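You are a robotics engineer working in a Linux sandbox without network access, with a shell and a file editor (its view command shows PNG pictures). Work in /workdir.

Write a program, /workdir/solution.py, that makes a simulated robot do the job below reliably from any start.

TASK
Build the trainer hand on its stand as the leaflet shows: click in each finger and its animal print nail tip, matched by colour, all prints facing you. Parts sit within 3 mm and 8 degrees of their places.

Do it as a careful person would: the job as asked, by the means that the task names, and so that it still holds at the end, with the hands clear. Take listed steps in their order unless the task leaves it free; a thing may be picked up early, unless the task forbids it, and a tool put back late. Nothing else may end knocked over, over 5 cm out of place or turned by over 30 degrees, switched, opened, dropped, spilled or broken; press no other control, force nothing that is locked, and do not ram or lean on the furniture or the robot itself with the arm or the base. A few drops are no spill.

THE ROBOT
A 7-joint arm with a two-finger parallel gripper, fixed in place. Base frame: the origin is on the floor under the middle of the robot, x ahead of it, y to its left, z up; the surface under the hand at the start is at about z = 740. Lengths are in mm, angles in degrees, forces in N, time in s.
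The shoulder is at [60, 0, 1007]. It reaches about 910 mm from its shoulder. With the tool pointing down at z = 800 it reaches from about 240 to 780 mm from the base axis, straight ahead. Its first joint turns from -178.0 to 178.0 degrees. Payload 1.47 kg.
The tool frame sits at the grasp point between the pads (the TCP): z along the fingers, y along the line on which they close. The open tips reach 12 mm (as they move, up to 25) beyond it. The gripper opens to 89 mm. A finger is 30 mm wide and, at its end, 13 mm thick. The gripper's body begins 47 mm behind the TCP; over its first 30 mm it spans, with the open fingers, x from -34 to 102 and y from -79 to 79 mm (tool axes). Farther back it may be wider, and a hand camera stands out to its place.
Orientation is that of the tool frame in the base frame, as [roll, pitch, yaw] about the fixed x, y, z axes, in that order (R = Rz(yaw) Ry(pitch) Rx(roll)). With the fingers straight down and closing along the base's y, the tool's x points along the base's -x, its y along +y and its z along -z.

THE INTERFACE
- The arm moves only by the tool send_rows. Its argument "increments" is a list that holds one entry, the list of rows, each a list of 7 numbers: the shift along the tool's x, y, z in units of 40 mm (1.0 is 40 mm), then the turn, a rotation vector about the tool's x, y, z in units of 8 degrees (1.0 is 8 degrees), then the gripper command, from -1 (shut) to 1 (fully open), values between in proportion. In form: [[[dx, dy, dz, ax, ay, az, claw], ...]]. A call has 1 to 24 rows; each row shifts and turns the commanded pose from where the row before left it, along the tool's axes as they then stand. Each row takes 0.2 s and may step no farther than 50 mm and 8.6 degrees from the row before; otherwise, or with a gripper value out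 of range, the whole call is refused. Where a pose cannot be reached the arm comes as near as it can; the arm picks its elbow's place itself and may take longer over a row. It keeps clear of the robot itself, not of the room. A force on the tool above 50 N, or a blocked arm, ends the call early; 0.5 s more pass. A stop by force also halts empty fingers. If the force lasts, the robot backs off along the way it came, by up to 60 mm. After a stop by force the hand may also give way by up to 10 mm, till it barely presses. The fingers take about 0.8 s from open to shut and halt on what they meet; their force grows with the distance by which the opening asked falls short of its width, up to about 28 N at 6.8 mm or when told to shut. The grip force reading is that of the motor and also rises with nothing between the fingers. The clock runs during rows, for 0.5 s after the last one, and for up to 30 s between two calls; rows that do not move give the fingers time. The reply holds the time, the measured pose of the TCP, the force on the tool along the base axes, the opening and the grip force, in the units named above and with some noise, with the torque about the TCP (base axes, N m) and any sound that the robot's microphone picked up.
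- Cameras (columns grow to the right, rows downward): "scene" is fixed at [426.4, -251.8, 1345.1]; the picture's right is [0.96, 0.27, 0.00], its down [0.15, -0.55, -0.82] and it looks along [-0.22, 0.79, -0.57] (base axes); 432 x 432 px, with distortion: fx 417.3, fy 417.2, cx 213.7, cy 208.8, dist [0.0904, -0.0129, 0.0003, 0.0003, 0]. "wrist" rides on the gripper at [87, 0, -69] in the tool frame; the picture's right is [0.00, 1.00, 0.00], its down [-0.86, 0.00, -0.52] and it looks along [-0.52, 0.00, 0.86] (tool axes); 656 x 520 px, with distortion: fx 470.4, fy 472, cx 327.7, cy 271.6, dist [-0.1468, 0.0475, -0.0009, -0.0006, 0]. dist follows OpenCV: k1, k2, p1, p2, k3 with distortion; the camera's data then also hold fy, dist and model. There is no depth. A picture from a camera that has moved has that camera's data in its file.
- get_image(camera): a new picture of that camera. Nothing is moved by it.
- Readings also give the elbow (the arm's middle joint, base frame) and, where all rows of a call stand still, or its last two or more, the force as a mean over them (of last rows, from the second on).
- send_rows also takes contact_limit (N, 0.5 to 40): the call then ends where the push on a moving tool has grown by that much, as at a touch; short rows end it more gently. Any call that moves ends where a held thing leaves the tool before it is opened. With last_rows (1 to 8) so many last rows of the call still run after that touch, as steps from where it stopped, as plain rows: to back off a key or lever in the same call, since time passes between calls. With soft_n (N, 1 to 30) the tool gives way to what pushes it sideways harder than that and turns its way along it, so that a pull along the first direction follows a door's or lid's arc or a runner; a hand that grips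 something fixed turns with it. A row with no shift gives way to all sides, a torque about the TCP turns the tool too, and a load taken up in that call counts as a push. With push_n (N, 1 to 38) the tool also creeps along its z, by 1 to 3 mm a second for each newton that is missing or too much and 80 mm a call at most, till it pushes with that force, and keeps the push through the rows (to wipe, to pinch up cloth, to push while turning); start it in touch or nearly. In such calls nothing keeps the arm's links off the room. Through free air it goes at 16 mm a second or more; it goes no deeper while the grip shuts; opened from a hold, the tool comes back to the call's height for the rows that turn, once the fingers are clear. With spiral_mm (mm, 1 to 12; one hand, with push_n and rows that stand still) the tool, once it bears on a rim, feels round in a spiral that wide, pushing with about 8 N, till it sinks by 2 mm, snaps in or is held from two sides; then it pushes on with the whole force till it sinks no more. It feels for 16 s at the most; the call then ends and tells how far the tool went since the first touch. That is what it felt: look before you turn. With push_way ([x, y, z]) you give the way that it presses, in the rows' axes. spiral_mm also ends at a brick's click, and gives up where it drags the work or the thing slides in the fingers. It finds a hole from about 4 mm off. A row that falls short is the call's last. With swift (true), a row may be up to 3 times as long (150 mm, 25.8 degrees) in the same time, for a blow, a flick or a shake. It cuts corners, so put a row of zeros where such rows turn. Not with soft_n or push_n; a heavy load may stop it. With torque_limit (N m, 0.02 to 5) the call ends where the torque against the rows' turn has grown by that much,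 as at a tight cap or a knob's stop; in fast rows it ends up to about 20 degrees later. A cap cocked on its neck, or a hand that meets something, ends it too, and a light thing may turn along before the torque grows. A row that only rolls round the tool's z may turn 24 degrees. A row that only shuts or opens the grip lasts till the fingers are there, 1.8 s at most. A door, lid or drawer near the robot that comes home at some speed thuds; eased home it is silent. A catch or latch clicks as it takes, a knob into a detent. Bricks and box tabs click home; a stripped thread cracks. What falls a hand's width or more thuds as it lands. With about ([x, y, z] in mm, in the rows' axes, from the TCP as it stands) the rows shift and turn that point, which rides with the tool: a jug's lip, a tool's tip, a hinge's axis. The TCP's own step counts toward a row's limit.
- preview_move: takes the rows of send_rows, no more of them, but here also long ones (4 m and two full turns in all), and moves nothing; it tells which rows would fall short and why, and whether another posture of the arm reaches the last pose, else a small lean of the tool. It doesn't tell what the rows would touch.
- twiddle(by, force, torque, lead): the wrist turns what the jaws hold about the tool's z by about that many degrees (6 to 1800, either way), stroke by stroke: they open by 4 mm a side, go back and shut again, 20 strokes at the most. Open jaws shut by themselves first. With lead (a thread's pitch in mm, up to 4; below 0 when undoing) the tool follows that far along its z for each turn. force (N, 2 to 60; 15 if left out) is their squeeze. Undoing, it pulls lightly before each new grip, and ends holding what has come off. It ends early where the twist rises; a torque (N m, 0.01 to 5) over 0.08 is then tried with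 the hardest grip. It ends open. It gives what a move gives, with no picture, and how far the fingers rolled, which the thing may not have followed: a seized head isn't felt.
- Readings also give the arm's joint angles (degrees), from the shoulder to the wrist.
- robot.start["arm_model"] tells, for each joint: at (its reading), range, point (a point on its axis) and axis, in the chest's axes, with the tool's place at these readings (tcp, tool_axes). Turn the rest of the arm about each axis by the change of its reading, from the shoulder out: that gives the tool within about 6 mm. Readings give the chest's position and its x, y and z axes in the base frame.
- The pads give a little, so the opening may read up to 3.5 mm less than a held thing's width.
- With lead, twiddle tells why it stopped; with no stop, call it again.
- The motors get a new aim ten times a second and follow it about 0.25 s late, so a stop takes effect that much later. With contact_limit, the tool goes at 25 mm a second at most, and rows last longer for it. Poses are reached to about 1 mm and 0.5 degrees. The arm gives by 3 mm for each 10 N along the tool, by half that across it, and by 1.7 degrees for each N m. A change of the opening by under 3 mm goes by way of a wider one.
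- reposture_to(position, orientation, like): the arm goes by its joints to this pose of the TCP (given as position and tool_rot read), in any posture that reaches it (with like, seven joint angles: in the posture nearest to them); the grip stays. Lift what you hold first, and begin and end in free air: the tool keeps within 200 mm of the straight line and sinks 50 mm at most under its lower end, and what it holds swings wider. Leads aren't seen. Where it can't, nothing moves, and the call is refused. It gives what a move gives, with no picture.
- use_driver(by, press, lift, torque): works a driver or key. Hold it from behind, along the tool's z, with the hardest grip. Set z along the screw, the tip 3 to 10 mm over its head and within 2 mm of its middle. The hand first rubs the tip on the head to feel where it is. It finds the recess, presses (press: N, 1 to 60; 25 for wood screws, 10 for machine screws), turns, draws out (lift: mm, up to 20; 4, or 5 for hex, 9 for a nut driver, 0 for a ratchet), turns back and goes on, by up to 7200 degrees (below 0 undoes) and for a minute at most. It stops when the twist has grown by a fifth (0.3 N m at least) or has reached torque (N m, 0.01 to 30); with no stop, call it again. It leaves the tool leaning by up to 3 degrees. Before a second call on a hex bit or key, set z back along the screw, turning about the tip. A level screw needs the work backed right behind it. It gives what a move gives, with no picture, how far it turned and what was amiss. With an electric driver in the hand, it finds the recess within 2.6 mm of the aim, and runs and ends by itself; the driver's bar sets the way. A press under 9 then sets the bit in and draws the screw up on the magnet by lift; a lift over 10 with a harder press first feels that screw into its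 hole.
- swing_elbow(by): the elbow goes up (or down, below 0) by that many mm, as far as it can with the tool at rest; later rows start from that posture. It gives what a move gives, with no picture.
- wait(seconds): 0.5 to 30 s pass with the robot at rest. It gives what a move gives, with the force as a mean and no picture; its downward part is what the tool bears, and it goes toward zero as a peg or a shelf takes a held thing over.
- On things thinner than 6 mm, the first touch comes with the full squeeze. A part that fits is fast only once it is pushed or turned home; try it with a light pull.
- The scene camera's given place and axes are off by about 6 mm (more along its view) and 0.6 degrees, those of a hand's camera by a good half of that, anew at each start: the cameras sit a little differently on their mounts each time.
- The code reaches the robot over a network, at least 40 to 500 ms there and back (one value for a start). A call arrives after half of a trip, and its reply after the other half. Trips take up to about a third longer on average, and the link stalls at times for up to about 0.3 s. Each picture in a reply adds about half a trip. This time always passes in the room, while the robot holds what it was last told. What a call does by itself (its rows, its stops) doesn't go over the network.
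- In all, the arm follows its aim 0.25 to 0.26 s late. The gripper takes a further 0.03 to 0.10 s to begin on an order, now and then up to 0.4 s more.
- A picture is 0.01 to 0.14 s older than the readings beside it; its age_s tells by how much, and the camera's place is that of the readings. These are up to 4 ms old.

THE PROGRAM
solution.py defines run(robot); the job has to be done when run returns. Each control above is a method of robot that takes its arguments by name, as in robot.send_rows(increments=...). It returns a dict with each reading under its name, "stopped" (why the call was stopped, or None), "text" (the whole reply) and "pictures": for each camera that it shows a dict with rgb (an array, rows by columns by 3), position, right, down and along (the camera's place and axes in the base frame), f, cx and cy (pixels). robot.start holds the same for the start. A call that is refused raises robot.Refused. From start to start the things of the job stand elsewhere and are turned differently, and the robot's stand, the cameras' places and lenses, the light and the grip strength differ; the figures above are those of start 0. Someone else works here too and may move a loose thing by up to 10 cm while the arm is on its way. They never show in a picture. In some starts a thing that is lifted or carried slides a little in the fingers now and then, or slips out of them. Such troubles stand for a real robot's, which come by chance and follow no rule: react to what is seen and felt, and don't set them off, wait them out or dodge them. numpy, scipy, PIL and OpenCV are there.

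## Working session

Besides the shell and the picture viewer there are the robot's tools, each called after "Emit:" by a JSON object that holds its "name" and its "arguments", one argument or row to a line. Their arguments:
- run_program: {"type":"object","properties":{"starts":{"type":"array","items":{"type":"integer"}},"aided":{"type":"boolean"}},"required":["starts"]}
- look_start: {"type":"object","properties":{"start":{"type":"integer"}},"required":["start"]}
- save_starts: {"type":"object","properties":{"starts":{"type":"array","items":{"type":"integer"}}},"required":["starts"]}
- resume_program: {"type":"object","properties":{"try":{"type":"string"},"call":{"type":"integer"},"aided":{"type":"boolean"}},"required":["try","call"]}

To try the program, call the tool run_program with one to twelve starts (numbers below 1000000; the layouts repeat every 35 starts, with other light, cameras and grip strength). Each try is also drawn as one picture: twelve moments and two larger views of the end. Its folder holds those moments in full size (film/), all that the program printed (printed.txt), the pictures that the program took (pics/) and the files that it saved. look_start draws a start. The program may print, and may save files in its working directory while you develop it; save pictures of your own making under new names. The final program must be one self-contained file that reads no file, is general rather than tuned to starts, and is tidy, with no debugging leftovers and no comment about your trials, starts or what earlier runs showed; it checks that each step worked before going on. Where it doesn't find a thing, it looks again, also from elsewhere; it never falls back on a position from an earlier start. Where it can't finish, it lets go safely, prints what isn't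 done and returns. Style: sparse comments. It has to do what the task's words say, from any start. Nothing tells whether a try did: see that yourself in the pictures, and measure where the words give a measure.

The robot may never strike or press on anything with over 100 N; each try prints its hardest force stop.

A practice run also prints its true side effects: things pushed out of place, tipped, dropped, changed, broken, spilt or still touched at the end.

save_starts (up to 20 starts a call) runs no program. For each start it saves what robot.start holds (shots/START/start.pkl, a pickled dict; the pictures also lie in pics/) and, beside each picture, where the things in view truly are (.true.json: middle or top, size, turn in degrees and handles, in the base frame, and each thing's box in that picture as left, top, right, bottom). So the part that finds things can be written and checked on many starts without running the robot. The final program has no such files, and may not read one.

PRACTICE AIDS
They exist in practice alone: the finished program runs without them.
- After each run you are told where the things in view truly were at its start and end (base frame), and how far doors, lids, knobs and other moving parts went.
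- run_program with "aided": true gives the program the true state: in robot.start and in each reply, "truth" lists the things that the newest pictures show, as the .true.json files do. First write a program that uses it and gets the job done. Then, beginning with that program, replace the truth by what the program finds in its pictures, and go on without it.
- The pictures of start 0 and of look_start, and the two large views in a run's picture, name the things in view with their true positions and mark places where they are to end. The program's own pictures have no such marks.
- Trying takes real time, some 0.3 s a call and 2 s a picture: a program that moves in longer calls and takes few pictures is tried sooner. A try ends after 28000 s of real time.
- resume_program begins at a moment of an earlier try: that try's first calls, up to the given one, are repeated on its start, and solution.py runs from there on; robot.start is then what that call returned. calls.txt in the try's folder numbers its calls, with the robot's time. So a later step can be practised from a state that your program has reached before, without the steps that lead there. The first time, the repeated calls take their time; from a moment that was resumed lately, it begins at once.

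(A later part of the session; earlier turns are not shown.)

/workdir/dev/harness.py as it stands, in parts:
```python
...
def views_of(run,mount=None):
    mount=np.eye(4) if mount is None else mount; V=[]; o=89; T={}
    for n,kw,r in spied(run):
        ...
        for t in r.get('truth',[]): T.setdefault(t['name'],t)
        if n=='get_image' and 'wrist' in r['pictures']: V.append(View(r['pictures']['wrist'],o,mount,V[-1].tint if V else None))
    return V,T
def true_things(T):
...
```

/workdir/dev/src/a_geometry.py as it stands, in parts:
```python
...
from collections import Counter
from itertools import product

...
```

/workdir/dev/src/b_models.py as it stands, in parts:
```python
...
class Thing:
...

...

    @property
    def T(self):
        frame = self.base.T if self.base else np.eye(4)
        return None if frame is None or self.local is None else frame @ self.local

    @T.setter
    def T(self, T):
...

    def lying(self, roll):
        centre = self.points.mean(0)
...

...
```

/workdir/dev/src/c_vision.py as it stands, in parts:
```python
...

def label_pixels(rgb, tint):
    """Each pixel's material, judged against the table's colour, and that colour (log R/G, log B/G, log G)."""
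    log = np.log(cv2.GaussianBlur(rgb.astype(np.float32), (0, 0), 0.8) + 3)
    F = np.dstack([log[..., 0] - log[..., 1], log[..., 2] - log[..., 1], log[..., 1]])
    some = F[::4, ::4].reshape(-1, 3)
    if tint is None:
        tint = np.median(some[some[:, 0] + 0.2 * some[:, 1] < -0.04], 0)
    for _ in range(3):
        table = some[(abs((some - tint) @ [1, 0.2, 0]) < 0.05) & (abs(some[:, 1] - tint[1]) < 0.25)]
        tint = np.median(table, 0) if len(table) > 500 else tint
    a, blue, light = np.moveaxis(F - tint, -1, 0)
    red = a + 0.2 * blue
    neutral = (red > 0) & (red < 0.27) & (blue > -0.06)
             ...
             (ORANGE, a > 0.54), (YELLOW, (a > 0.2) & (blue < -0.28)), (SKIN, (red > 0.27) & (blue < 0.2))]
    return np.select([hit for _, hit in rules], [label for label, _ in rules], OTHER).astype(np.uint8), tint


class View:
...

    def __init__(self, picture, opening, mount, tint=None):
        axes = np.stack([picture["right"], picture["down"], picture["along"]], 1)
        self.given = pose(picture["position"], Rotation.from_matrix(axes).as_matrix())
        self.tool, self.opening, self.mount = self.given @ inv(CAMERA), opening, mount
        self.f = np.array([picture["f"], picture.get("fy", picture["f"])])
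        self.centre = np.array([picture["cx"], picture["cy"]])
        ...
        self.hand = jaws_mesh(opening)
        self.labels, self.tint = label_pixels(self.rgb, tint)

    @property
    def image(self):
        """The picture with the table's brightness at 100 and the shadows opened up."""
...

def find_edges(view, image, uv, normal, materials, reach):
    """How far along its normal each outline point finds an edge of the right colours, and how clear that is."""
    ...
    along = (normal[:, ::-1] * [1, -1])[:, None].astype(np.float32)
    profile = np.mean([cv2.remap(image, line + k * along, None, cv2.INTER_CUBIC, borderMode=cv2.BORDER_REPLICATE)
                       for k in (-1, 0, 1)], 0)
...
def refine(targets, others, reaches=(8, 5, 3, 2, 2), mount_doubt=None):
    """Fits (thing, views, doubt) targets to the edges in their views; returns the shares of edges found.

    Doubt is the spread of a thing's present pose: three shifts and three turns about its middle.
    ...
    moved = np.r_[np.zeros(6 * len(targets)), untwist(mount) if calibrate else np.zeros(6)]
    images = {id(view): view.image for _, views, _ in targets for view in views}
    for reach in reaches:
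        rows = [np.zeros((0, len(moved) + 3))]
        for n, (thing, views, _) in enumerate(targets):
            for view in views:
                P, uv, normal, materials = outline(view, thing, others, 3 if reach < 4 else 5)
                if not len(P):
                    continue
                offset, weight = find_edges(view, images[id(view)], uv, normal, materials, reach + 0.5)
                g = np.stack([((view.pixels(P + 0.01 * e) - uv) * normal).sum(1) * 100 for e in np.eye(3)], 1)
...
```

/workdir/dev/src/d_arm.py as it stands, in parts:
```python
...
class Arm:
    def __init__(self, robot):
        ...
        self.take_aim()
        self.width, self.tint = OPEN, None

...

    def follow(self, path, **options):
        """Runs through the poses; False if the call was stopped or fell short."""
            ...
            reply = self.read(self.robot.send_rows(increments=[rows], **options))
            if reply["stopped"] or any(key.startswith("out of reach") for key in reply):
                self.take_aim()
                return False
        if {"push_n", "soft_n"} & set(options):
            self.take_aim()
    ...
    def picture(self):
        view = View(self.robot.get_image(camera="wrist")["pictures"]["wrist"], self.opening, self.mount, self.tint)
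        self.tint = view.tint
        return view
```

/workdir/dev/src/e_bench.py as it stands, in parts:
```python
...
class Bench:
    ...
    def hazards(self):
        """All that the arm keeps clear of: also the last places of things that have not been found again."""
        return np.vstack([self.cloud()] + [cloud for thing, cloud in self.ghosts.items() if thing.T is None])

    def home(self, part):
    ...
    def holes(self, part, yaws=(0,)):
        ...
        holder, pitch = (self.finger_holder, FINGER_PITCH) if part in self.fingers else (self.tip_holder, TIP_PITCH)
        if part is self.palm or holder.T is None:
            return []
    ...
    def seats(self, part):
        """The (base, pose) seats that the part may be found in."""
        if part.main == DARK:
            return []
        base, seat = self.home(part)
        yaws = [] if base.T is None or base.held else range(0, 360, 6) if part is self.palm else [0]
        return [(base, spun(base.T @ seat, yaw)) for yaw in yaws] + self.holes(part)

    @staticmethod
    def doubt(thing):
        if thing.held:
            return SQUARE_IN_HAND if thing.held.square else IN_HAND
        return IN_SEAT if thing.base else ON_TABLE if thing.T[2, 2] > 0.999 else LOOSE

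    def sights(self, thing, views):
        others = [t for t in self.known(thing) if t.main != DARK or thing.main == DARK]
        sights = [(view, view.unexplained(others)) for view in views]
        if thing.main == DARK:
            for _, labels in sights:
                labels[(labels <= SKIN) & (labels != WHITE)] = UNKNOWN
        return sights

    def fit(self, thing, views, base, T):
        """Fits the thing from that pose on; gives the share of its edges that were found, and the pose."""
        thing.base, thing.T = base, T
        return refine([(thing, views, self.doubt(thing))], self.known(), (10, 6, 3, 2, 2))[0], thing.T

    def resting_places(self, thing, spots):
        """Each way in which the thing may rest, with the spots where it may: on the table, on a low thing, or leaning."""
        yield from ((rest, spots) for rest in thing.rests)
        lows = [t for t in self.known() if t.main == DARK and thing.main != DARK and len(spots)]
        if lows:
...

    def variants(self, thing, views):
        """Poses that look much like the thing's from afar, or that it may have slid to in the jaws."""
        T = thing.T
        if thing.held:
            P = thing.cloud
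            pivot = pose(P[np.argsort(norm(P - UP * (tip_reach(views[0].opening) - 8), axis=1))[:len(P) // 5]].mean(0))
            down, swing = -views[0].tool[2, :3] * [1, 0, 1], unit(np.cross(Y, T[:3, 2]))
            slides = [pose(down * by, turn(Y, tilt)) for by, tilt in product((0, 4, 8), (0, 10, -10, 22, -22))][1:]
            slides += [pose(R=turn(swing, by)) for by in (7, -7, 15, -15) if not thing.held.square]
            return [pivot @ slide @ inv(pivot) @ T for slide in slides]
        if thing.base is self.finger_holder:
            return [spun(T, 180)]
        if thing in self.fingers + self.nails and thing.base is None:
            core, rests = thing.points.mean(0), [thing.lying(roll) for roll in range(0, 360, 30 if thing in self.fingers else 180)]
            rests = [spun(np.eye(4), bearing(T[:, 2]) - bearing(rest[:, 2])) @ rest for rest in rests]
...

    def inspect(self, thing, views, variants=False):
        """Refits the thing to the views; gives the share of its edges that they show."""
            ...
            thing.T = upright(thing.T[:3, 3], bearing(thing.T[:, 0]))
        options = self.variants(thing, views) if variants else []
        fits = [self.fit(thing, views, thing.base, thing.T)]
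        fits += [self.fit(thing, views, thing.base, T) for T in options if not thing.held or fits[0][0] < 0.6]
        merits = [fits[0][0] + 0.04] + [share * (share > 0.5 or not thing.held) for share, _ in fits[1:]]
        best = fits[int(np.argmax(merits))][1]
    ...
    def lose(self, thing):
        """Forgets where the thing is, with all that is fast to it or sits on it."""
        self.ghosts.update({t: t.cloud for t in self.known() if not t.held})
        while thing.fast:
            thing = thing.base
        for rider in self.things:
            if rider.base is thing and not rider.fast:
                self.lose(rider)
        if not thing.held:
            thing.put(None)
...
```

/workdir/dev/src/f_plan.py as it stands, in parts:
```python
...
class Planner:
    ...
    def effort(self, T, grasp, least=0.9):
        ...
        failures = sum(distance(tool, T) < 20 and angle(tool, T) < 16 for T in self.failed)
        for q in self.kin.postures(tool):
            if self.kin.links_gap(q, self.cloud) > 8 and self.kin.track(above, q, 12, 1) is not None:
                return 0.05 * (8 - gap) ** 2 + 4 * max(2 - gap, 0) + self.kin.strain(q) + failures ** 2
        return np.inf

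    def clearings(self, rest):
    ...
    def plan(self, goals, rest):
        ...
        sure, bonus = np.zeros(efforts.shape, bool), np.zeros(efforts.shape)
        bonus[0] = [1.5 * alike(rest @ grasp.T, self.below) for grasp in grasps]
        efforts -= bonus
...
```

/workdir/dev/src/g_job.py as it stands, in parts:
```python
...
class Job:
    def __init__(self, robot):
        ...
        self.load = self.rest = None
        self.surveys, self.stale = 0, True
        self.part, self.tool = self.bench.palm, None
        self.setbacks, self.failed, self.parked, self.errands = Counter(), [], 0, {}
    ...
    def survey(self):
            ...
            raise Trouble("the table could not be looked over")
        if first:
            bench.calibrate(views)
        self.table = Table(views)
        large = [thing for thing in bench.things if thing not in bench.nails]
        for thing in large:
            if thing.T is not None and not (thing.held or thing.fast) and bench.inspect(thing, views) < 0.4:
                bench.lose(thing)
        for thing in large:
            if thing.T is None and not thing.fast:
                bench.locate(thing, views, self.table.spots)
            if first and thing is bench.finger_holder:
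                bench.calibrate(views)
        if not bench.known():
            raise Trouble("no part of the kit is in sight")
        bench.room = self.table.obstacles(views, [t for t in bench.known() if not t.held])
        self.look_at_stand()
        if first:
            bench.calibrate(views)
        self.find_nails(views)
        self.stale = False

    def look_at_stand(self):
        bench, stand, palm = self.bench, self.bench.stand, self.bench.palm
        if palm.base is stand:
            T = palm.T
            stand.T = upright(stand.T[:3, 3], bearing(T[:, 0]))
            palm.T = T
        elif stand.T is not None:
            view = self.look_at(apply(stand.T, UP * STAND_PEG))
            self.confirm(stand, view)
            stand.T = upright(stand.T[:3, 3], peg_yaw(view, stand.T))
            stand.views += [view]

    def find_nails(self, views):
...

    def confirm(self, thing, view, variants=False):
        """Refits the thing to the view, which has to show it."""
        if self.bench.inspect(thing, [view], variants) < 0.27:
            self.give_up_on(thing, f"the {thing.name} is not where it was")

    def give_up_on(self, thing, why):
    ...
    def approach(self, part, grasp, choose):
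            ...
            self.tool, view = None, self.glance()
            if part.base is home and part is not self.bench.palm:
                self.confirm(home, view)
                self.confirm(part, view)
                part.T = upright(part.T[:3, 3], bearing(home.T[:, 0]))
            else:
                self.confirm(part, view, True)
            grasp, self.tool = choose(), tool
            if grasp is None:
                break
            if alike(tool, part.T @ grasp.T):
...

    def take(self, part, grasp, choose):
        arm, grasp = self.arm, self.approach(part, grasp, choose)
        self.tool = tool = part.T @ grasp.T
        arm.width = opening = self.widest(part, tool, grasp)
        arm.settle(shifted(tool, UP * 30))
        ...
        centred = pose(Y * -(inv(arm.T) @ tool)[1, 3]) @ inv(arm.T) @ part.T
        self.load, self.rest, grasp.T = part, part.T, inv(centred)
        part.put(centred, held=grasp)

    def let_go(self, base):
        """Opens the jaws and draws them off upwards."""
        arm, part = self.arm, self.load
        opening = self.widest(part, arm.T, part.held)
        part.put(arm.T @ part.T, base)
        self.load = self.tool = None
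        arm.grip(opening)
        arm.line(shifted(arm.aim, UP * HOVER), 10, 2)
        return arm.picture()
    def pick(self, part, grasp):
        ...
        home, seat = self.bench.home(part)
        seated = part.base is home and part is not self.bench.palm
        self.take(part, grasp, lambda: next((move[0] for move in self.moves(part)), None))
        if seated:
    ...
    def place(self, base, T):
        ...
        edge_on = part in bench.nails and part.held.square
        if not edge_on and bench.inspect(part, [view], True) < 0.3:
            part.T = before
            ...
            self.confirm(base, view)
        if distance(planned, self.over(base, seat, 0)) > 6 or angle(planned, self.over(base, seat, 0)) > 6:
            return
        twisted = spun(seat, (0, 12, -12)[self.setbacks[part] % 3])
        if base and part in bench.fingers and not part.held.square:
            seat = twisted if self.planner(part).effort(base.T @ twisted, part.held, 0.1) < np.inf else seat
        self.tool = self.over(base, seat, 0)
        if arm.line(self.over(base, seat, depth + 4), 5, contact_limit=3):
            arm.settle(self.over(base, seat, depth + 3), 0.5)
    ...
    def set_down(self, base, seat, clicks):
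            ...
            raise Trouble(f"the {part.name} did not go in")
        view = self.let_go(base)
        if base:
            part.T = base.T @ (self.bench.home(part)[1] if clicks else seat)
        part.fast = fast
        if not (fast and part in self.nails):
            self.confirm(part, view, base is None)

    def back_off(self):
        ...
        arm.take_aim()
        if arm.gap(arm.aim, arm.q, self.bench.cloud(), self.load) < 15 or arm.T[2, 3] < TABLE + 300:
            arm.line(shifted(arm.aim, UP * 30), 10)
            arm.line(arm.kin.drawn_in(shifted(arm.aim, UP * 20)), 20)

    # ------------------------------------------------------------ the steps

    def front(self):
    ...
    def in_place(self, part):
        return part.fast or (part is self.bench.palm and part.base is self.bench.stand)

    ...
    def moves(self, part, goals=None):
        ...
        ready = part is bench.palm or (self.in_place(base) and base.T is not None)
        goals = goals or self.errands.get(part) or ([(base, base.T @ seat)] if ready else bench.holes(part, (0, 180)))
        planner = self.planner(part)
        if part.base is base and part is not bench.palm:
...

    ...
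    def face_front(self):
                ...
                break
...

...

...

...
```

View /tmp/m.jpg

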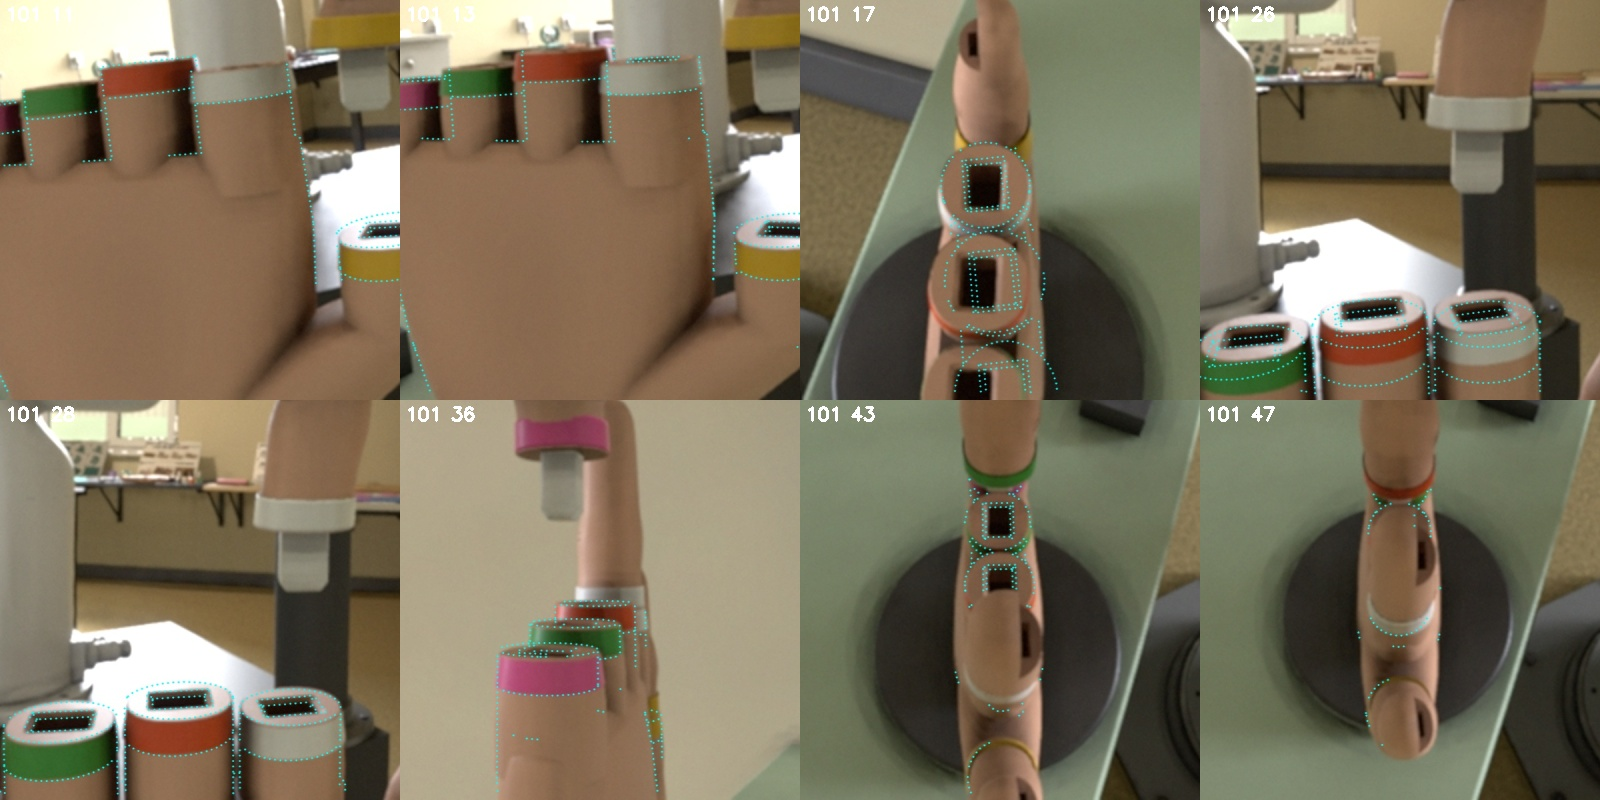

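```bash
cd /workdir/dev; ALL=1 /tmp/lg 019_start101 40 66; /tmp/om 3 019_start101:8,10,12,14,15,16
```

```text
40:TAKE thumb @148s call 62
 see#9 thumb 0.91 d[-0.8 -0.2 -0.1] r[-0.4 0.1 -4.9] 
 plan thumb [palm t57 w19 c0.0] 0.6s
 cl3 dz-0.2 166s p[221.3, 478.1, 771.7] o39.8 
  dz0.4 174s p[222.9, 476.9, 771.3] o17.6 
45:PLACE thumb palm @176s call 76
 see#10 thumb 0.65 d[-1.6 0.9 0.5] r[0 -3.0 -3.4] held
 see#11 palm 0.30 d[0 -0.5 0.1] r[1.0 0.6 -0.5] 
 cl3 dz0.8 186s p[65.1, 455.5, 898.7] o17.2 
 cl3 dz8.0 188s p[64.7, 455.8, 892.9] o17.2 stop4 the force on the
 cl8 dz7.0 190s p[64.4, 456.1, 891.9] o17.2 stop6 the force on the
51: !! TROUBLE the thumb did not go in 190s p[64.4, 456.1, 891.9] o17.2 stop6 the force on the
52:PLACE thumb palm @193s call 85
 see#12 thumb 0.66 d[0.4 0.1 -0.5] r[0.6 0.2 -0.3] held
 see#13 palm 0.39 d[-0.1 -0.1 -0.4] r[1.3 -0.3 0.2] 
 cl3 dz0.4 198s p[57.3, 452.6, 897.7] o17.2 
 cl3 dz8.8 205s p[57.9, 453.2, 893.1] o17.2 stop4 the force on the
 cl8 dz6.7 206s p[57.5, 453.8, 891.0] o17.2 stop5 the force on the
58: !! TROUBLE the thumb did not go in 206s p[57.5, 453.8, 891.0] o17.2 stop5 the force on the
59:PLACE thumb palm @209s call 96
 see#14 thumb 0.59 d[-0.2 0.1 0.2] r[-0.1 -0.2 0.6] held
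 see#15 palm 0.33 d[0.9 2.4 0.5] r[0.1 -0.2 1.5] 
 cl3 dz-1.1 216s p[69.5, 455.7, 896.9] o17.2 
 cl3 dz5.1 225s p[67.4, 455.0, 890.1] o17.2 stop4 the force on the
 cl8 dz-0.1 226s p[68.3, 455.6, 884.9] o17.2 
 see#16 thumb 0.69 d[-0.8 1.5 1.1] r[-2.3 0.3 0.6] 
 plan thumb [palm t0 w11 c0.0] 0.3s
```

View /tmp/m.jpg

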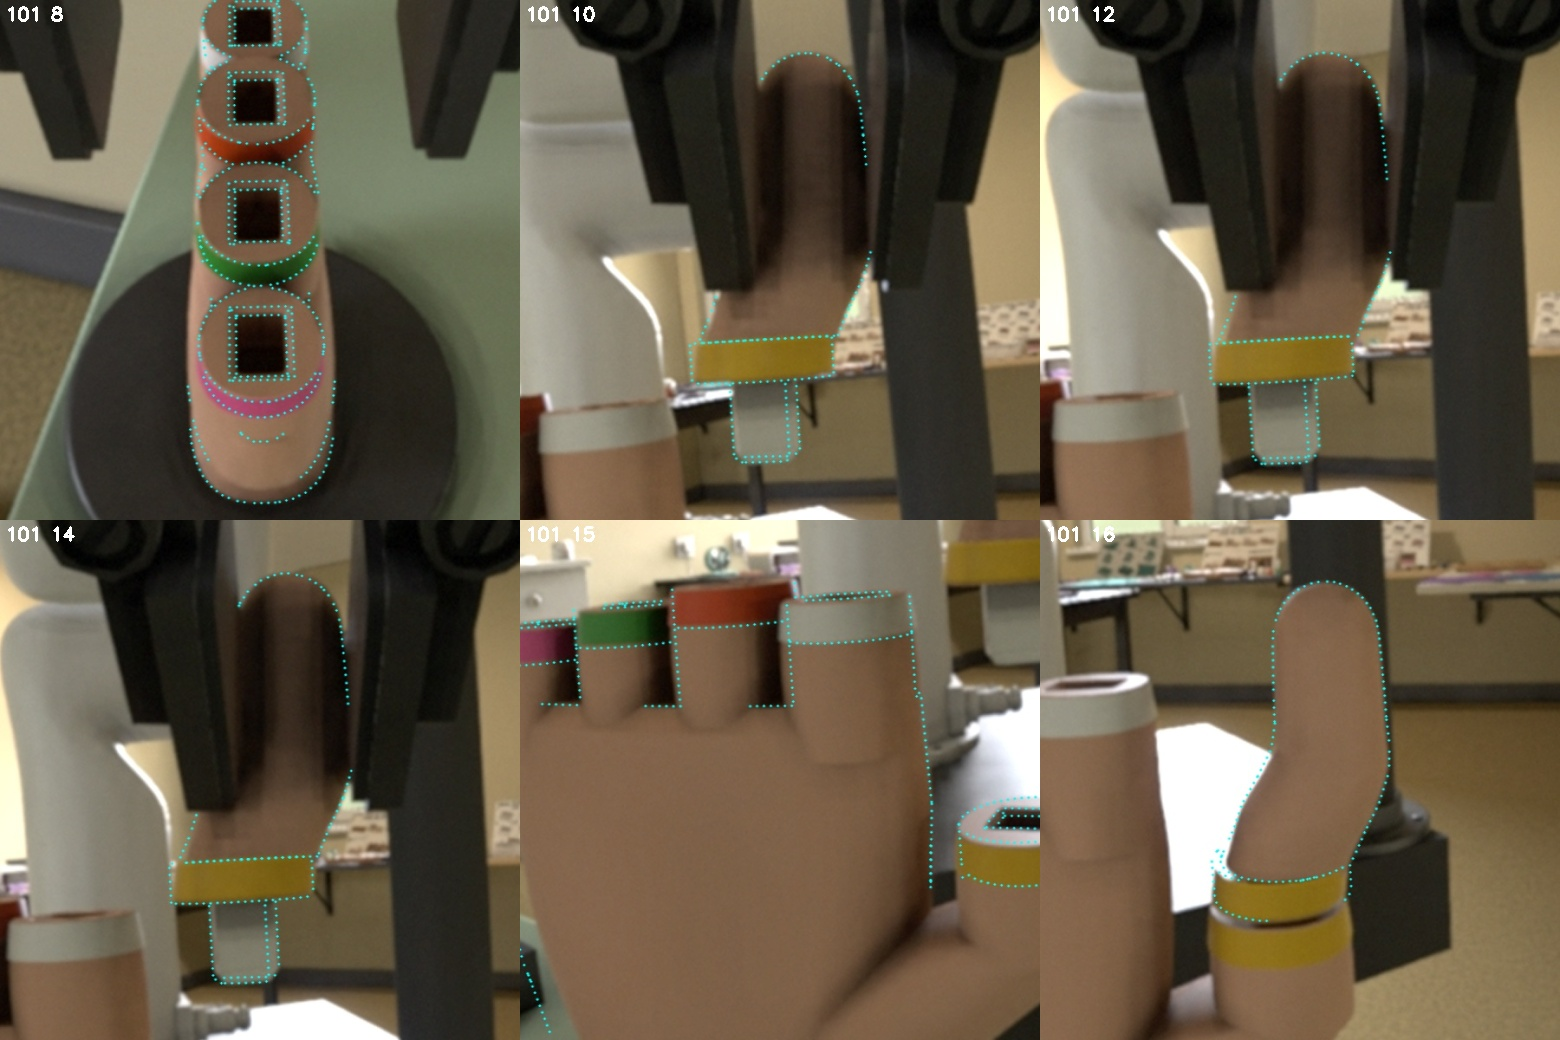

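```bash
cd /workdir/dev; cp -r src /tmp/src_019; cat sub.py; cat /tmp/all.sh; cat > /tmp/e1.py <<'P'
from sub import sub
sub('b_models.py',
('''    def lying(self, roll):''','''    @property
    def root(self):
        """The thing that this one is fast to, directly or through others, or else itself."""
        return self.base.root if self.fast else self

    def lying(self, roll):'''))
sub('c_vision.py',
('''def label_pixels(rgb, tint):
    """Each pixel's material, judged against the table's colour, and that colour (log R/G, log B/G, log G)."""
    log = np.log(cv2.GaussianBlur(rgb.astype(np.float32), (0, 0), 0.8) + 3)
    F = np.dstack([log[..., 0] - log[..., 1], log[..., 2] - log[..., 1], log[..., 1]])
    some = F[::4, ::4].reshape(-1, 3)
    if tint is None:
        tint = np.median(some[some[:, 0] + 0.2 * some[:, 1] < -0.04], 0)
    for _ in range(3):
        table = some[(abs((some - tint) @ [1, 0.2, 0]) < 0.05) & (abs(some[:, 1] - tint[1]) < 0.25)]
        tint = np.median(table, 0) if len(table) > 500 else tint
    a, blue, light = np.moveaxis(F - tint, -1, 0)
''','''def log_colours(rgb):
    """Log R/G, log B/G and log G."""
    log = np.log(cv2.GaussianBlur(rgb.astype(np.float32), (0, 0), 0.8) + 3)
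    return np.dstack([log[..., 0] - log[..., 1], log[..., 2] - log[..., 1], log[..., 1]])


def table_tint(views):
    """The log colour of the table, which is the greenest large thing in the views."""
    some = np.vstack([log_colours(view.rgb)[::4, ::4].reshape(-1, 3) for view in views])
    red = some @ [1, 0.2, 0]
    tint = np.median(some[red < np.percentile(red, 35)], 0)
    for _ in range(3):
        tint = np.median(some[(abs(red - tint @ [1, 0.2, 0]) < 0.04) & (abs(some[:, 1] - tint[1]) < 0.25)], 0)
    return tint


def label_pixels(rgb, tint):
    """Each pixel's material, judged against the table's colour."""
    a, blue, light = np.moveaxis(log_colours(rgb) - tint, -1, 0)
'''),
('''OTHER).astype(np.uint8), tint''','''OTHER).astype(np.uint8)'''),
('''    def __init__(self, picture, opening, mount, tint=None):''','''    def __init__(self, picture, opening, mount, tint):'''),
('''        self.tool, self.opening, self.mount = self.given @ inv(CAMERA), opening, mount
''','''        self.tool, self.opening, self.mount, self.tint = self.given @ inv(CAMERA), opening, mount, tint
'''),
('''        self.labels, self.tint = label_pixels(self.rgb, tint)

    @property
    def image''','''
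    @cached_property
    def labels(self):
        return label_pixels(self.rgb, self.tint)

    @cached_property
    def image'''),
('''    """Fits (thing, views, doubt) targets to the edges in their views; returns the shares of edges found.
''','''    """Fits (thing, views, doubt) targets, with what is fast to them, to edges; returns the shares of edges found.
'''),
('''    images = {id(view): view.image for _, views, _ in targets for view in views}
''',''),
('''            for view in views:
                P, uv, normal, materials = outline(view, thing, others, 3 if reach < 4 else 5)''','''            for view, member in product(views, [thing] + [t for t in others if t.fast and t.root is thing]):
                P, uv, normal, materials = outline(view, member, others, 3 if reach < 4 else 5)'''),
('find_edges(view, images[id(view)], uv,','find_edges(view, uv,'),
('def find_edges(view, image, uv,','def find_edges(view, uv,'),
('cv2.remap(image, line','cv2.remap(view.image, line'),
)
sub('a_geometry.py',('from itertools import product','from functools import cached_property\nfrom itertools import product'))
sub('d_arm.py',
('self.width, self.tint = OPEN, None','self.width, self.tint = OPEN, np.zeros(3)'),
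('''        view = View(self.robot.get_image(camera="wrist")["pictures"]["wrist"], self.opening, self.mount, self.tint)
        self.tint = view.tint
        return view''','''        return View(self.robot.get_image(camera="wrist")["pictures"]["wrist"], self.opening, self.mount, self.tint)'''))
P
/tmp/py /tmp/e1.py; ./build.sh; ls /workdir/runs | tr '\n' ' '; ls /workdir/dev/*.py | tr '\n' ' '
```

```text
def sub(p,*pairs):
    p='/workdir/dev/src/'+p; s=open(p).read()
    for a,b in pairs:
        assert s.count(a)==1,(p,a,s.count(a)); s=s.replace(a,b)
    open(p,'w').write(s)
(/tmp/py /tmp/d1.py 11 13 15 17 24 32 4 5 35 36 > /tmp/o1.txt &  /tmp/py /tmp/d1.py 37 38 41 42 47 51 55 61 65 66 > /tmp/o2.txt; wait); python3 /tmp/sum.py
002_start1 004_start1 005_start1 006_start1 007_start13 007_start5 007_start6 008_start1 009_start1 009_start6 010_start1 011_start1 012_start1 012_start6 013_start11 013_start13 013_start15 013_start17 013_start24 013_start32 013_start4 013_start5 014_start35 014_start36 014_start37 014_start38 014_start41 014_start42 014_start47 014_start51 014_start55 014_start61 014_start65 014_start66 015_start0 015_start14 015_start8 016_start14 016_start17 016_start2 016_start6 016_start7 016_start8 017_start8 018_start14 018_start5 018_start8 019_start101 019_start74 019_start76 019_start78 019_start99 /workdir/dev/arm.py /workdir/dev/base.py /workdir/dev/collect.py /workdir/dev/devrun.py /workdir/dev/exp1.py /workdir/dev/exp2.py /workdir/dev/exp3.py /workdir/dev/exp4.py /workdir/dev/exp5.py /workdir/dev/exp6.py /workdir/dev/fit_fingers.py /workdir/dev/fit_nail.py /workdir/dev/fit_palm.py /workdir/dev/harness.py /workdir/dev/joint.py /workdir/dev/layouts.py /workdir/dev/lib.py /workdir/dev/mont.py /workdir/dev/shape.py /workdir/dev/simplan.py /workdir/dev/sub.py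 /workdir/dev/vis.py 
```

```bash
cd /workdir/dev; cat /tmp/d1.py /tmp/sum.py; cat simplan.py | head -60
```

```text
from harness import *
import glob,os
L=pickle.load(open('/workdir/dev/labels.pkl','rb'))
runs=[r for r in L if len(sys.argv)<2 or any(r.endswith('start'+a) for a in sys.argv[1:])]
for run in runs:
    t0=time.time(); V,T=views_of(run+'/../'+run); V=V[:5 if run[2]=='4' else 3]
    B=Bench(); B.calibrate(V); tab=Table(V); print(run,'table',round(tab.yaw,1),len(tab.spots),'%.1fs'%(time.time()-t0))
    for t in B.things[:9]:
        t0=time.time(); ok=B.locate(t,V,tab.spots); t1=time.time()
        Tt=[v for k,v in L[run][1].items() if k.endswith(t.name)]
        e=untwist(inv(Tt[0])@t.T).round(0).astype(int).tolist() if ok and Tt else None
        print('  %-18s'%t.name,e,'%.1fs'%(t1-t0),[(round(float(B.inspect(t,V)),2),0)] if ok else [])
        if t in(B.finger_holder,B.fingers[1]): B.calibrate(V)
    room=tab.obstacles(V,B.known())
    pickle.dump(({t.name:(t.T,t.base and t.base.name) for t in B.things},tab,room),open('/tmp/bench_%s.pkl'%run,'wb'))
import re,collections
S=collections.defaultdict(list)
for l in open('/tmp/o1.txt').readlines()+open('/tmp/o2.txt').readlines():
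    if l.startswith('01'): run=l.split()[0][4:]; continue
    m=re.match(r'  (.{18}) (None|\[.*?\]) ([\d.]+)s (.*)',l)
    if not m: continue
    n,e,t,f=m.groups(); e=eval(e); f=eval(f); n=n.strip()
    sym=n in('stand','finger holder','tip holder')
    bad=e is None or max(map(abs,e[:3]))>4 or max(map(abs,e[3:5]))>8 or (0 if n=='stand' else abs(e[5]))>10
    if bad: print(run,l.rstrip()[:150])
    else: S[n].append((*max(f,key=lambda x:x[0])[:2],float(t)))
import numpy as np
for n,v in S.items(): print(n,len(v),np.min(v,0),np.median(v,0))
from harness import *
from layouts import truth
import json
class FakeTable: pass
def bench_for(s):
    T={}
    for k in (s,s+35):
        try: T={**truth(k),**T}
        except Exception: pass
    B=Bench(); mi,ri=T['trainer middle finger'],T['trainer ring finger']
    U=lambda t:upright([*t['centre'][:2],740],t['yaw'])
    B.stand.put(U(T['hand stand'])); B.tip_holder.put(U(T['snake nail tip'])); B.finger_holder.put(U(mi)@pose([44.5,0,0]))
    if 'trainer palm' in T: B.palm.put(U(T['trainer palm'])@pose([14.5,0,0]))
    for i,f in enumerate(B.fingers):
        t=T['trainer '+f.name]
        if t['tilt']<30: f.put(B.finger_holder.T@pose([44.5*[-2,1,-1,2,0][i],0,20]),B.finger_holder)
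        else:
            r=f.lying(0 if t['tilt']>80 else 60); A=upright([0,0,740],t['yaw'])@r; f.put(shifted(A,(np.array(t['centre'])-apply(A,f.mesh.middle))*[1,1,0]))
    import glob
    for fn in glob.glob('/tmp/bench_*'):
        if int(fn[:-4].split('start')[1])%35==s and s!=13:
            P,tab,room=pickle.load(open(fn,'rb'))
            for t in B.things[:9]:
                if P[t.name][0] is not None: t.put(P[t.name][0],B.finger_holder if P[t.name][1] else None)
            if '014' in fn:
                for i,n in enumerate(B.nails): n.put(B.tip_holder.T@pose([35.5*[1,-2,2,0,-1][i],0,20]),B.tip_holder)
                B.room=room; return B,tab
    for i,n in enumerate(B.nails): n.put(B.tip_holder.T@pose([35.5*[1,-2,2,0,-1][i],0,20]),B.tip_holder)
    tab=FakeTable(); tab.yaw=-45; back,left=heading(45)[:2],heading(135)[:2]
    d,sd=np.mgrid[372:1000:5,-300:560:5]; tab.xy=d[...,None]*back+sd[...,None]*left; tab.bare=np.ones(d.shape,bool)
    t=T.get('trainer hand leaflet')
    if t is None:
        far=max((x.cloud[:,:2]@back).max() for x in B.known()); t=dict(centre=[*(back*(far+25+96)+left*(B.finger_holder.T[:2,3]@left)),873],yaw=-45,size=[420,193,265],tilt=0)
    g=np.mgrid[-210:211:10,0:194:10].reshape(2,-1).T
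    B.room=apply(upright([*t['centre'][:2],740],t['yaw']),np.c_[g[:,0],g[:,1]-96,np.minimum(20+1.5*g[:,1],270)])
    return B,tab
class Rb: pass
def job_for(s):
    r=Rb(); r.start=pickle.load(open(f'/workdir/shots/{s}/start.pkl','rb')); J=Job(r); B,tab=bench_for(s)
    if B.palm.T is None: B.palm.put(upright([100,600,740],0))
    J.bench,J.table,J.stale,J.part=B,tab,False,B.palm; J.fingers=[B.fingers[c] for c in (0,1,4,3,2)]; J.nails=[B.nails[c] for c in (0,4,1,3,2)]
    J.out=[]
    def pick(p,g):
        J.e=g.cost+J.planner(p).effort(p.T,g)
        if p.base is B.home(p)[0] and g.square and p is not B.palm: p.fast=True; J.out.append('!%.0f'%J.e); return
        J.rest,J.load=p.T,p; p.put(inv(g.T),held=g)
    def place(b,T):
        p=J.load; g=p.held; J.load=None; e=J.e+J.planner(p).effort(T,g); p.put(T,b); home=b is B.home(p)[0]
        p.fast=home and p is not B.palm and (g.square or p in B.nails)
        if not(home and g.square and e<3): J.out.append('%s:%s%s%d/%.0f'%(p.name[:2],'.' if home else 'H' if b else 'S','E' if g.width>50 else '',round(np.degrees(np.arccos(-g.T[2,2]))),e))
    def face(): B.stand.T=upright(B.stand.T[:3,3],J.front())
    def survey(): J.stale=False; J.out.append('?'); J.setbacks.update([p for p in J.setbacks]*TRIES)
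    J.pick,J.place,J.face_front,J.survey,J.check_hand=pick,place,face,survey,lambda:0
    return J
def finish(J):
    for _ in range(80):
        if not J.advance(): break
    return ' '.join(J.out+['FAIL '+p.name for p in J.fingers+J.nails if not p.fast])
if __name__=='__main__':
  for s in map(int,sys.argv[1:]):
```

```bash
cd /workdir/dev; cat > /tmp/e2.py <<'P'
from sub import sub
sub('e_bench.py',
('''        return np.vstack([self.cloud()] + [cloud for thing, cloud in self.ghosts.items() if thing.T is None])
''','''        return np.vstack([self.cloud()] + [apply(T, t.points) for t, (_, T) in self.ghosts.items() if t.T is None])

    def join(self):
        """A palm that sits on the stand is one thing with it from then on."""
        if self.palm.base is self.stand:
            self.palm.put(self.palm.T)
            self.stand.put(self.palm.T @ pose(-UP * STAND_TOP), self.palm)
            self.stand.fast = True
'''),
('''        """The (base, pose) seats that the part may be found in."""
        if part.main == DARK:
            return []
        base, seat = self.home(part)
        yaws = [] if base.T is None or base.held else range(0, 360, 6) if part is self.palm else [0]
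        return [(base, spun(base.T @ seat, yaw)) for yaw in yaws] + self.holes(part)
''','''        """The (base, pose) places to try first: where the thing last was on the table, the stand, or its holder."""
        last = [self.ghosts[part]] if part in self.ghosts and self.ghosts[part][0] is None else []
        if part is self.palm and self.stand.T is not None:
            return last + [(self.stand, self.stand.T @ upright(UP * STAND_TOP, yaw)) for yaw in range(0, 360, 6)]
        return last + self.holes(part)
'''),
('''        if part is self.palm or holder.T is None:''','''        if part.colour is None or holder.T is None:'''),
('''        yield from ((rest, spots) for rest in thing.rests)
''','''        if thing is self.palm and self.stand.fast:
            yield pose(UP * STAND_TOP), spots
            return
        yield from ((rest, spots) for rest in thing.rests)
'''),
('''    def variants(self, thing, views):
        """Poses that look much like the thing's from afar, or that it may have slid to in the jaws."""
        T = thing.T
        if thing.held:
            P = thing.cloud
            pivot = pose(P[np.argsort(norm(P - UP * (tip_reach(views[0].opening) - 8), axis=1))[:len(P) // 5]].mean(0))
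            down, swing = -views[0].tool[2, :3] * [1, 0, 1], unit(np.cross(Y, T[:3, 2]))
            slides = [pose(down * by, turn(Y, tilt)) for by, tilt in product((0, 4, 8), (0, 10, -10, 22, -22))][1:]
            slides += [pose(R=turn(swing, by)) for by in (7, -7, 15, -15) if not thing.held.square]
            return [pivot @ slide @ inv(pivot) @ T for slide in slides]
        if thing.base is self.finger_holder:
            return [spun(T, 180)]
        if thing in self.fingers + self.nails and thing.base is None:
''','''    @staticmethod
    def strays(thing, view):
        """Poses that the thing may have been pushed to, or have slid to in the jaws."""
        T = thing.T
        if not thing.held:
            return [spun(T, yaw) for yaw in (6, -6)] + [shifted(T, 3 * heading(way)) for way in range(0, 360, 90)]
        P = thing.cloud
        pivot = pose(P[np.argsort(norm(P - UP * (tip_reach(view.opening) - 8), axis=1))[:len(P) // 5]].mean(0))
        down, swing = -view.tool[2, :3] * [1, 0, 1], unit(np.cross(Y, T[:3, 2]))
        slides = [pose(down * by, turn(Y, tilt)) for by, tilt in product((0, 4, 8), (0, 10, -10, 22, -22))][1:]
        slides += [pose(R=turn(swing, by)) for by in (7, -7, 15, -15) if not thing.held.square]
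        return [pivot @ slide @ inv(pivot) @ T for slide in slides]

    def look_alikes(self, thing):
        """Poses that look much like the thing's from afar."""
        T = thing.T
        if thing.base is self.finger_holder:
            return [spun(T, 180)]
        if thing.colour is not None and thing.base is None and not thing.held:
'''),
('''    def inspect(self, thing, views, variants=False):''','''    def inspect(self, thing, views, look_alikes=False):'''),
('''        options = self.variants(thing, views) if variants else []
        fits = [self.fit(thing, views, thing.base, thing.T)]
        fits += [self.fit(thing, views, thing.base, T) for T in options if not thing.held or fits[0][0] < 0.6]
''','''        options = self.look_alikes(thing) if look_alikes else []
        strays = self.strays(thing, views[0]) if len(views) == 1 else []
        fits = [self.fit(thing, views, thing.base, T) for T in [thing.T] + options]
        fits += [self.fit(thing, views, thing.base, T) for T in strays * int(max(fit[0] for fit in fits) < 0.6)]
'''),
('''        self.ghosts.update({t: t.cloud for t in self.known() if not t.held})
        while thing.fast:
            thing = thing.base
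        for rider in self.things:
            if rider.base is thing and not rider.fast:
                self.lose(rider)
''','''        self.ghosts.update({t: (t.base, t.T) for t in self.known() if not t.held})
        thing = thing.root
        for rider in self.things:
            if rider.base and rider.base.root is thing and not rider.fast:
                self.lose(rider)
'''),
)
sub('d_arm.py',
('''            if reply["stopped"] or any(key.startswith("out of reach") for key in reply):
                self.take_aim()
                return False
''','''            if self.bumped():
                raise Trouble("the arm touched something")
            if reply["stopped"] or any(key.startswith("out of reach") for key in reply):
                self.take_aim()
                return False
'''),
('''    def follow(self, path, **options):''','''    def bumped(self):
        return "blocked" in (self.reply["stopped"] or "") or any("leant on" in key for key in self.reply)

    def follow(self, path, **options):'''),
)
sub('f_plan.py',
('''        for q in self.kin.postures(tool):
            if self.kin.links_gap(q, self.cloud) > 8 and self.kin.track(above, q, 12, 1) is not None:
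                return 0.05 * (8 - gap) ** 2 + 4 * max(2 - gap, 0) + self.kin.strain(q) + failures ** 2
        return np.inf
''','''        sight = unit(apply(above, CAMERA[:3, 3]) - T[:3, 3])
        along = (near - T[:3, 3]) @ sight
        hidden = ((along > 15) & (norm(near - T[:3, 3] - along[:, None] * sight, axis=1) < 3)).any()
        for q in self.kin.postures(tool):
            room = self.kin.links_gap(q, self.cloud)
            if room > 12 and self.kin.track(above, q, 12, 1) is not None:
                tight = 0.05 * (8 - gap) ** 2 + 4 * max(2 - gap, 0) + max(30 - room, 0) / 6
                return tight + self.kin.strain(q) + 2 * hidden + failures ** 2
        return np.inf

    def bonus(self, T, grasp):
        """The grasp that the hand is already over is preferred."""
        return 1.5 * alike(T @ grasp.T, self.below)

    def easiest(self, T, grasps):
        """The best of the grasps for the part at T, or None."""
        costs = [grasp.cost + self.effort(T, grasp) - self.bonus(T, grasp) for grasp in grasps]
        return grasps[int(np.argmin(costs))] if min(costs) < np.inf else None
'''),
('''[1.5 * alike(rest @ grasp.T, self.below) for grasp in grasps]''','''[self.bonus(rest, grasp) for grasp in grasps]'''),
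)
sub('a_geometry.py',('from functools import','from contextlib import suppress\nfrom functools import'))
sub('g_job.py',
('''        self.surveys, self.stale = 0, True
''','''        self.surveys, self.stale, self.clues = 0, True, []
'''),
('''        if first:
            bench.calibrate(views)
        self.table = Table(views)
        large = [thing for thing in bench.things if thing not in bench.nails]
''','''        if first:
            arm.tint[:] = table_tint(views)
            bench.calibrate(views)
        self.table = Table(views)
        large = [thing for thing in bench.things if thing not in bench.nails]
        clues, self.clues = self.clues, []
'''),
('''                bench.locate(thing, views, self.table.spots)
            if first and thing is bench.finger_holder:
                bench.calibrate(views)
''','''                bench.locate(thing, views + clues, self.table.spots)
                bench.join()
            if first and thing is bench.finger_holder:
                bench.calibrate(views)
'''),
('''        self.look_at_stand()
        if first:
            bench.calibrate(views)
        self.find_nails(views)
        self.stale = False

    def look_at_stand(self):
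        bench, stand, palm = self.bench, self.bench.stand, self.bench.palm
        if palm.base is stand:
            T = palm.T
            stand.T = upright(stand.T[:3, 3], bearing(T[:, 0]))
            palm.T = T
        elif stand.T is not None:
            view = self.look_at(apply(stand.T, UP * STAND_PEG))
            self.confirm(stand, view)
            stand.T = upright(stand.T[:3, 3], peg_yaw(view, stand.T))
            stand.views += [view]
''','''        if bench.stand.T is not None and not bench.stand.fast:
            self.look_at_stand()
        elif bench.stand.T is not None and any(part.T is None for part in self.fingers + self.nails):
            self.check_hand()
        if first:
            bench.calibrate(views)
        self.find_nails(views + clues)
        self.stale = False

    def look_at_stand(self):
        stand = self.bench.stand
        view = self.look_at(apply(stand.T, UP * STAND_PEG))
        self.confirm(stand, view)
        stand.T = upright(stand.T[:3, 3], peg_yaw(view, stand.T))
        stand.views += [view]

    def check_hand(self):
        """Looks at the hand from the front: fitted parts have to show in their places, and lost ones may."""
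        bench, palm = self.bench, self.bench.palm
        view = self.look_at(apply(palm.T, [-10, 0, 130]), bearing(palm.T[:, 1]), 280, 45)
        self.confirm(palm, view)
        for part in self.fingers + self.nails:
            base, seat = bench.home(part)
            if part.fast and not bench.shows(part, view):
                part.fast, self.part = False, part
                self.give_up_on(part, f"the {part.name} does not show in its place")
            if part.T is None and not part.fast and self.in_place(base):
                part.put(base.T @ seat, base)
                if not bench.shows(part, view) or bench.inspect(part, [view]) < 0.3:
                    part.put(None)
'''),
('''    def confirm(self, thing, view, variants=False):
        """Refits the thing to the view, which has to show it."""
        if self.bench.inspect(thing, [view], variants) < 0.27:
            self.give_up_on(thing, f"the {thing.name} is not where it was")
''','''    def confirm(self, thing, view, look_alikes=False):
        """Refits the thing to the view, which has to show it, unless it sits on the hand, where it may be hidden."""
        if thing.base and thing.base.root is self.bench.palm:
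            self.confirm(thing.base, view)
            before = thing.T
            if self.bench.inspect(thing, [view]) < 0.4:
                thing.T = before
        elif self.bench.inspect(thing, [view], look_alikes) < 0.27:
            self.clues = [view]
            self.give_up_on(thing, f"the {thing.name} is not where it was")
'''),
('''            if part.base is home and part is not self.bench.palm:
                self.confirm(home, view)
                self.confirm(part, view)
                part.T = upright(part.T[:3, 3], bearing(home.T[:, 0]))
            else:
                self.confirm(part, view, True)
''','''            self.confirm(part, view, True)
            if part.base is home:
                part.T = upright(part.T[:3, 3], bearing(home.T[:, 0]))
'''),
('''    def take(self, part, grasp, choose):
        arm, grasp = self.arm, self.approach(part, grasp, choose)
        self.tool = tool = part.T @ grasp.T
''','''    def head_for(self, tool):
        """Notes the pose that the tool is about to go down to, where the arm as it stands must have room."""
        self.tool, q = tool, self.arm.kin.track(tool, self.arm.q, relax=0)
        if q is None or self.arm.kin.links_gap(q, self.bench.cloud()) < 7:
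            raise Trouble("the arm has no room")

    def take(self, part, grasp, choose):
        arm, grasp = self.arm, self.approach(part, grasp, choose)
        tool = part.T @ grasp.T
        self.head_for(tool)
'''),
('''        self.load, self.rest, grasp.T = part, part.T, inv(centred)
''','''        self.load, self.rest, grasp.T = part, part.T, inv(centred)
        if part is self.bench.palm:
            self.bench.stand.put(self.bench.stand.T)
'''),
('''        part.put(arm.T @ part.T, base)
        self.load = self.tool = None
''','''        part.put(arm.T @ part.T, base)
        self.load = self.tool = None
        self.bench.join()
'''),
('''        seated = part.base is home and part is not self.bench.palm
''','''        seated = part.base is home
'''),
('bench.inspect(part, [view], True) < 0.3','bench.inspect(part, [view]) < 0.3'),
('''        if distance(planned, self.over(base, seat, 0)) > 6 or angle(planned, self.over(base, seat, 0)) > 6:
            return
        twisted = spun(seat, (0, 12, -12)[self.setbacks[part] % 3])
        if base and part in bench.fingers and not part.held.square:
            seat = twisted if self.planner(part).effort(base.T @ twisted, part.held, 0.1) < np.inf else seat
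        self.tool = self.over(base, seat, 0)
''','''        twisted = base and part in bench.fingers and not part.held.square
        seats = [spun(seat, (0, 10, -10)[self.setbacks[part] % 3])] * bool(twisted) + [seat]
        planner, tool = self.planner(part), self.over(base, seat, 0)
        seat = next((T for T in seats if planner.effort(base.T @ T if base else T, part.held, 0.1) < np.inf), None)
        if seat is None or distance(planned, tool) > 6 or angle(planned, tool) > 6:
            return
        self.head_for(self.over(base, seat, 0))
'''),
('''        view = self.let_go(base)
        if base:
            part.T = base.T @ (self.bench.home(part)[1] if clicks else seat)
        part.fast = fast
        if not (fast and part in self.nails):
            self.confirm(part, view, base is None)
''','''        view = self.let_go(base, self.bench.home(part)[1] if clicks else seat)
        part.fast = fast
        self.confirm(part, view, base is None)
'''),
('''    def let_go(self, base):
        """Opens the jaws and draws them off upwards."""''','''    def let_go(self, base=None, seat=None):
        """Leaves the held part in the base's seat, or where it is, and draws the jaws off upwards."""'''),
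('''        part.put(arm.T @ part.T, base)
''','''        part.put(base.T @ seat if base else arm.T @ part.T, base)
'''),
('''        if arm.gap(arm.aim, arm.q, self.bench.cloud(), self.load) < 15 or arm.T[2, 3] < TABLE + 300:
            arm.line(shifted(arm.aim, UP * 30), 10)
            arm.line(arm.kin.drawn_in(shifted(arm.aim, UP * 20)), 20)
''','''        if arm.gap(arm.aim, arm.q, self.bench.cloud(), self.load) < 15 or arm.T[2, 3] < TABLE + 300:
            with suppress(Trouble):
                arm.line(shifted(arm.aim, UP * 30), 10)
                arm.line(arm.kin.drawn_in(shifted(arm.aim, UP * 20)), 20)
            arm.take_aim()
'''),
('''        return part.fast or (part is self.bench.palm and part.base is self.bench.stand)''',
 '''        return self.bench.stand.fast or part.base is self.bench.stand if part is self.bench.palm else part.fast'''),
('''        goals = goals or self.errands.get(part) or ([(base, base.T @ seat)] if ready else bench.holes(part, (0, 180)))
        planner = self.planner(part)
        if part.base is base and part is not bench.palm:
            grasp = min((g for g in top_grasps(bench, part) if g.square), key=lambda g: g.cost + planner.effort(goals[0][1], g))
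            return [(grasp, *goals[0])] * int(planner.effort(goals[0][1], grasp) < np.inf)
''','''        waiting = [] if part.base else bench.holes(part, (0, 180))
        goals = goals or self.errands.get(part) or ([(base, base.T @ seat)] if ready else waiting)
        planner = self.planner(part)
        if goals and part.base is base:
            grasp = planner.easiest(goals[0][1], [grasp for grasp in top_grasps(bench, part) if grasp.square])
            return [(grasp, *goals[0])] * bool(grasp)
'''),
('''        ahead = wrap(bearing(self.rest[:, 0]) - bearing(stand.T[:, 0]))
        for yaws in (np.linspace(0, over - ahead, int(abs(over) / 5) + 2), np.linspace(over, by, 4) - ahead):
''','''        for yaws in (np.linspace(0, over, int(abs(over) / 5) + 2), np.linspace(over, by, 4)):
'''),
('''        self.confirm(palm, self.let_go(stand))

    def check_hand(self):
        """Looks at the hand from the front: each fitted part has to show in its place."""
        bench, palm = self.bench, self.bench.palm
        self.part = palm
        self.arm.width = OPEN
        view = self.look_at(apply(palm.T, [-10, 0, 130]), bearing(palm.T[:, 1]), 280, 45)
        self.confirm(palm, view)
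        for part in self.fingers + self.nails:
            if part.fast and not bench.shows(part, view):
                part.fast, self.part = False, part
                self.give_up_on(part, f"the {part.name} does not show in its place")
''','''        self.confirm(palm, self.let_go(*bench.home(palm)))
'''),
('''        elif parts == [palm] and bench.stand.T is not None and self.fetch_first():
            pass
''','''        elif bench.stand.T is None:
            self.setbacks[palm] += 2
            self.stale = True
            return self.setbacks[palm] < TRIES
        elif parts == [palm] and self.fetch_first():
            pass
'''),
('''            if self.in_place(palm):
                self.check_hand()
''','''            if self.in_place(palm):
                self.part, self.arm.width = palm, OPEN
                self.check_hand()
'''),
('''        self.let_go(None)
''','''        self.let_go()
'''),
)
import re
s=open('harness.py').read()
s=s.replace("V.append(View(r['pictures']['wrist'],o,mount,V[-1].tint if V else None))\n","V.append(View(r['pictures']['wrist'],o,mount,tint))\n    tint[:]=table_tint(V[:5])\n").replace("V=[]; o=89; T={}","V=[]; o=89; T={}; tint=np.zeros(3)")
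open('harness.py','w').write(s)
s=open('devrun.py').read().replace('variants','look_alikes'); open('devrun.py','w').write(s)
P
/tmp/py /tmp/e2.py; ./build.sh; time bash /tmp/all.sh
```

```text
start13   stand              None 3.5s []
start13   thumb              None 5.6s []
start17   tip holder         None 2.3s []
start4   tip holder         [-5, 2, 0, 0, 0, 1] 2.4s [(0.7, 0)]
start5   tip holder         None 1.8s []
start5   thumb              None 5.0s []
start41   thumb              [12, 1, 8, -33, -47, 45] 3.3s [(0.94, 0)]
start65   index finger       [0, 1, 5, 3, 0, 3] 0.9s [(0.92, 0)]
stand 19 [0.57 0.   2.8 ] [0.77 0.   5.9 ]
finger holder 20 [0.49 0.   2.5 ] [0.685 0.    4.95 ]
tip holder 17 [0.61 0.   1.7 ] [0.84 0.   3.8 ]
palm 20 [0.71 0.   2.5 ] [0.825 0.    4.4  ]
thumb 17 [0.8 0.  0.4] [0.87 0.   0.8 ]
middle finger 20 [0.83 0.   0.1 ] [0.885 0.    0.2  ]
ring finger 20 [0.72 0.   0.1 ] [0.89 0.   0.2 ]
little finger 20 [0.65 0.   0.2 ] [0.895 0.    0.7  ]
index finger 19 [0.79 0.   0.2 ] [0.9 0.  0.7]
real	5m19.193s
user	8m47.444s
sys	0m4.227s
```

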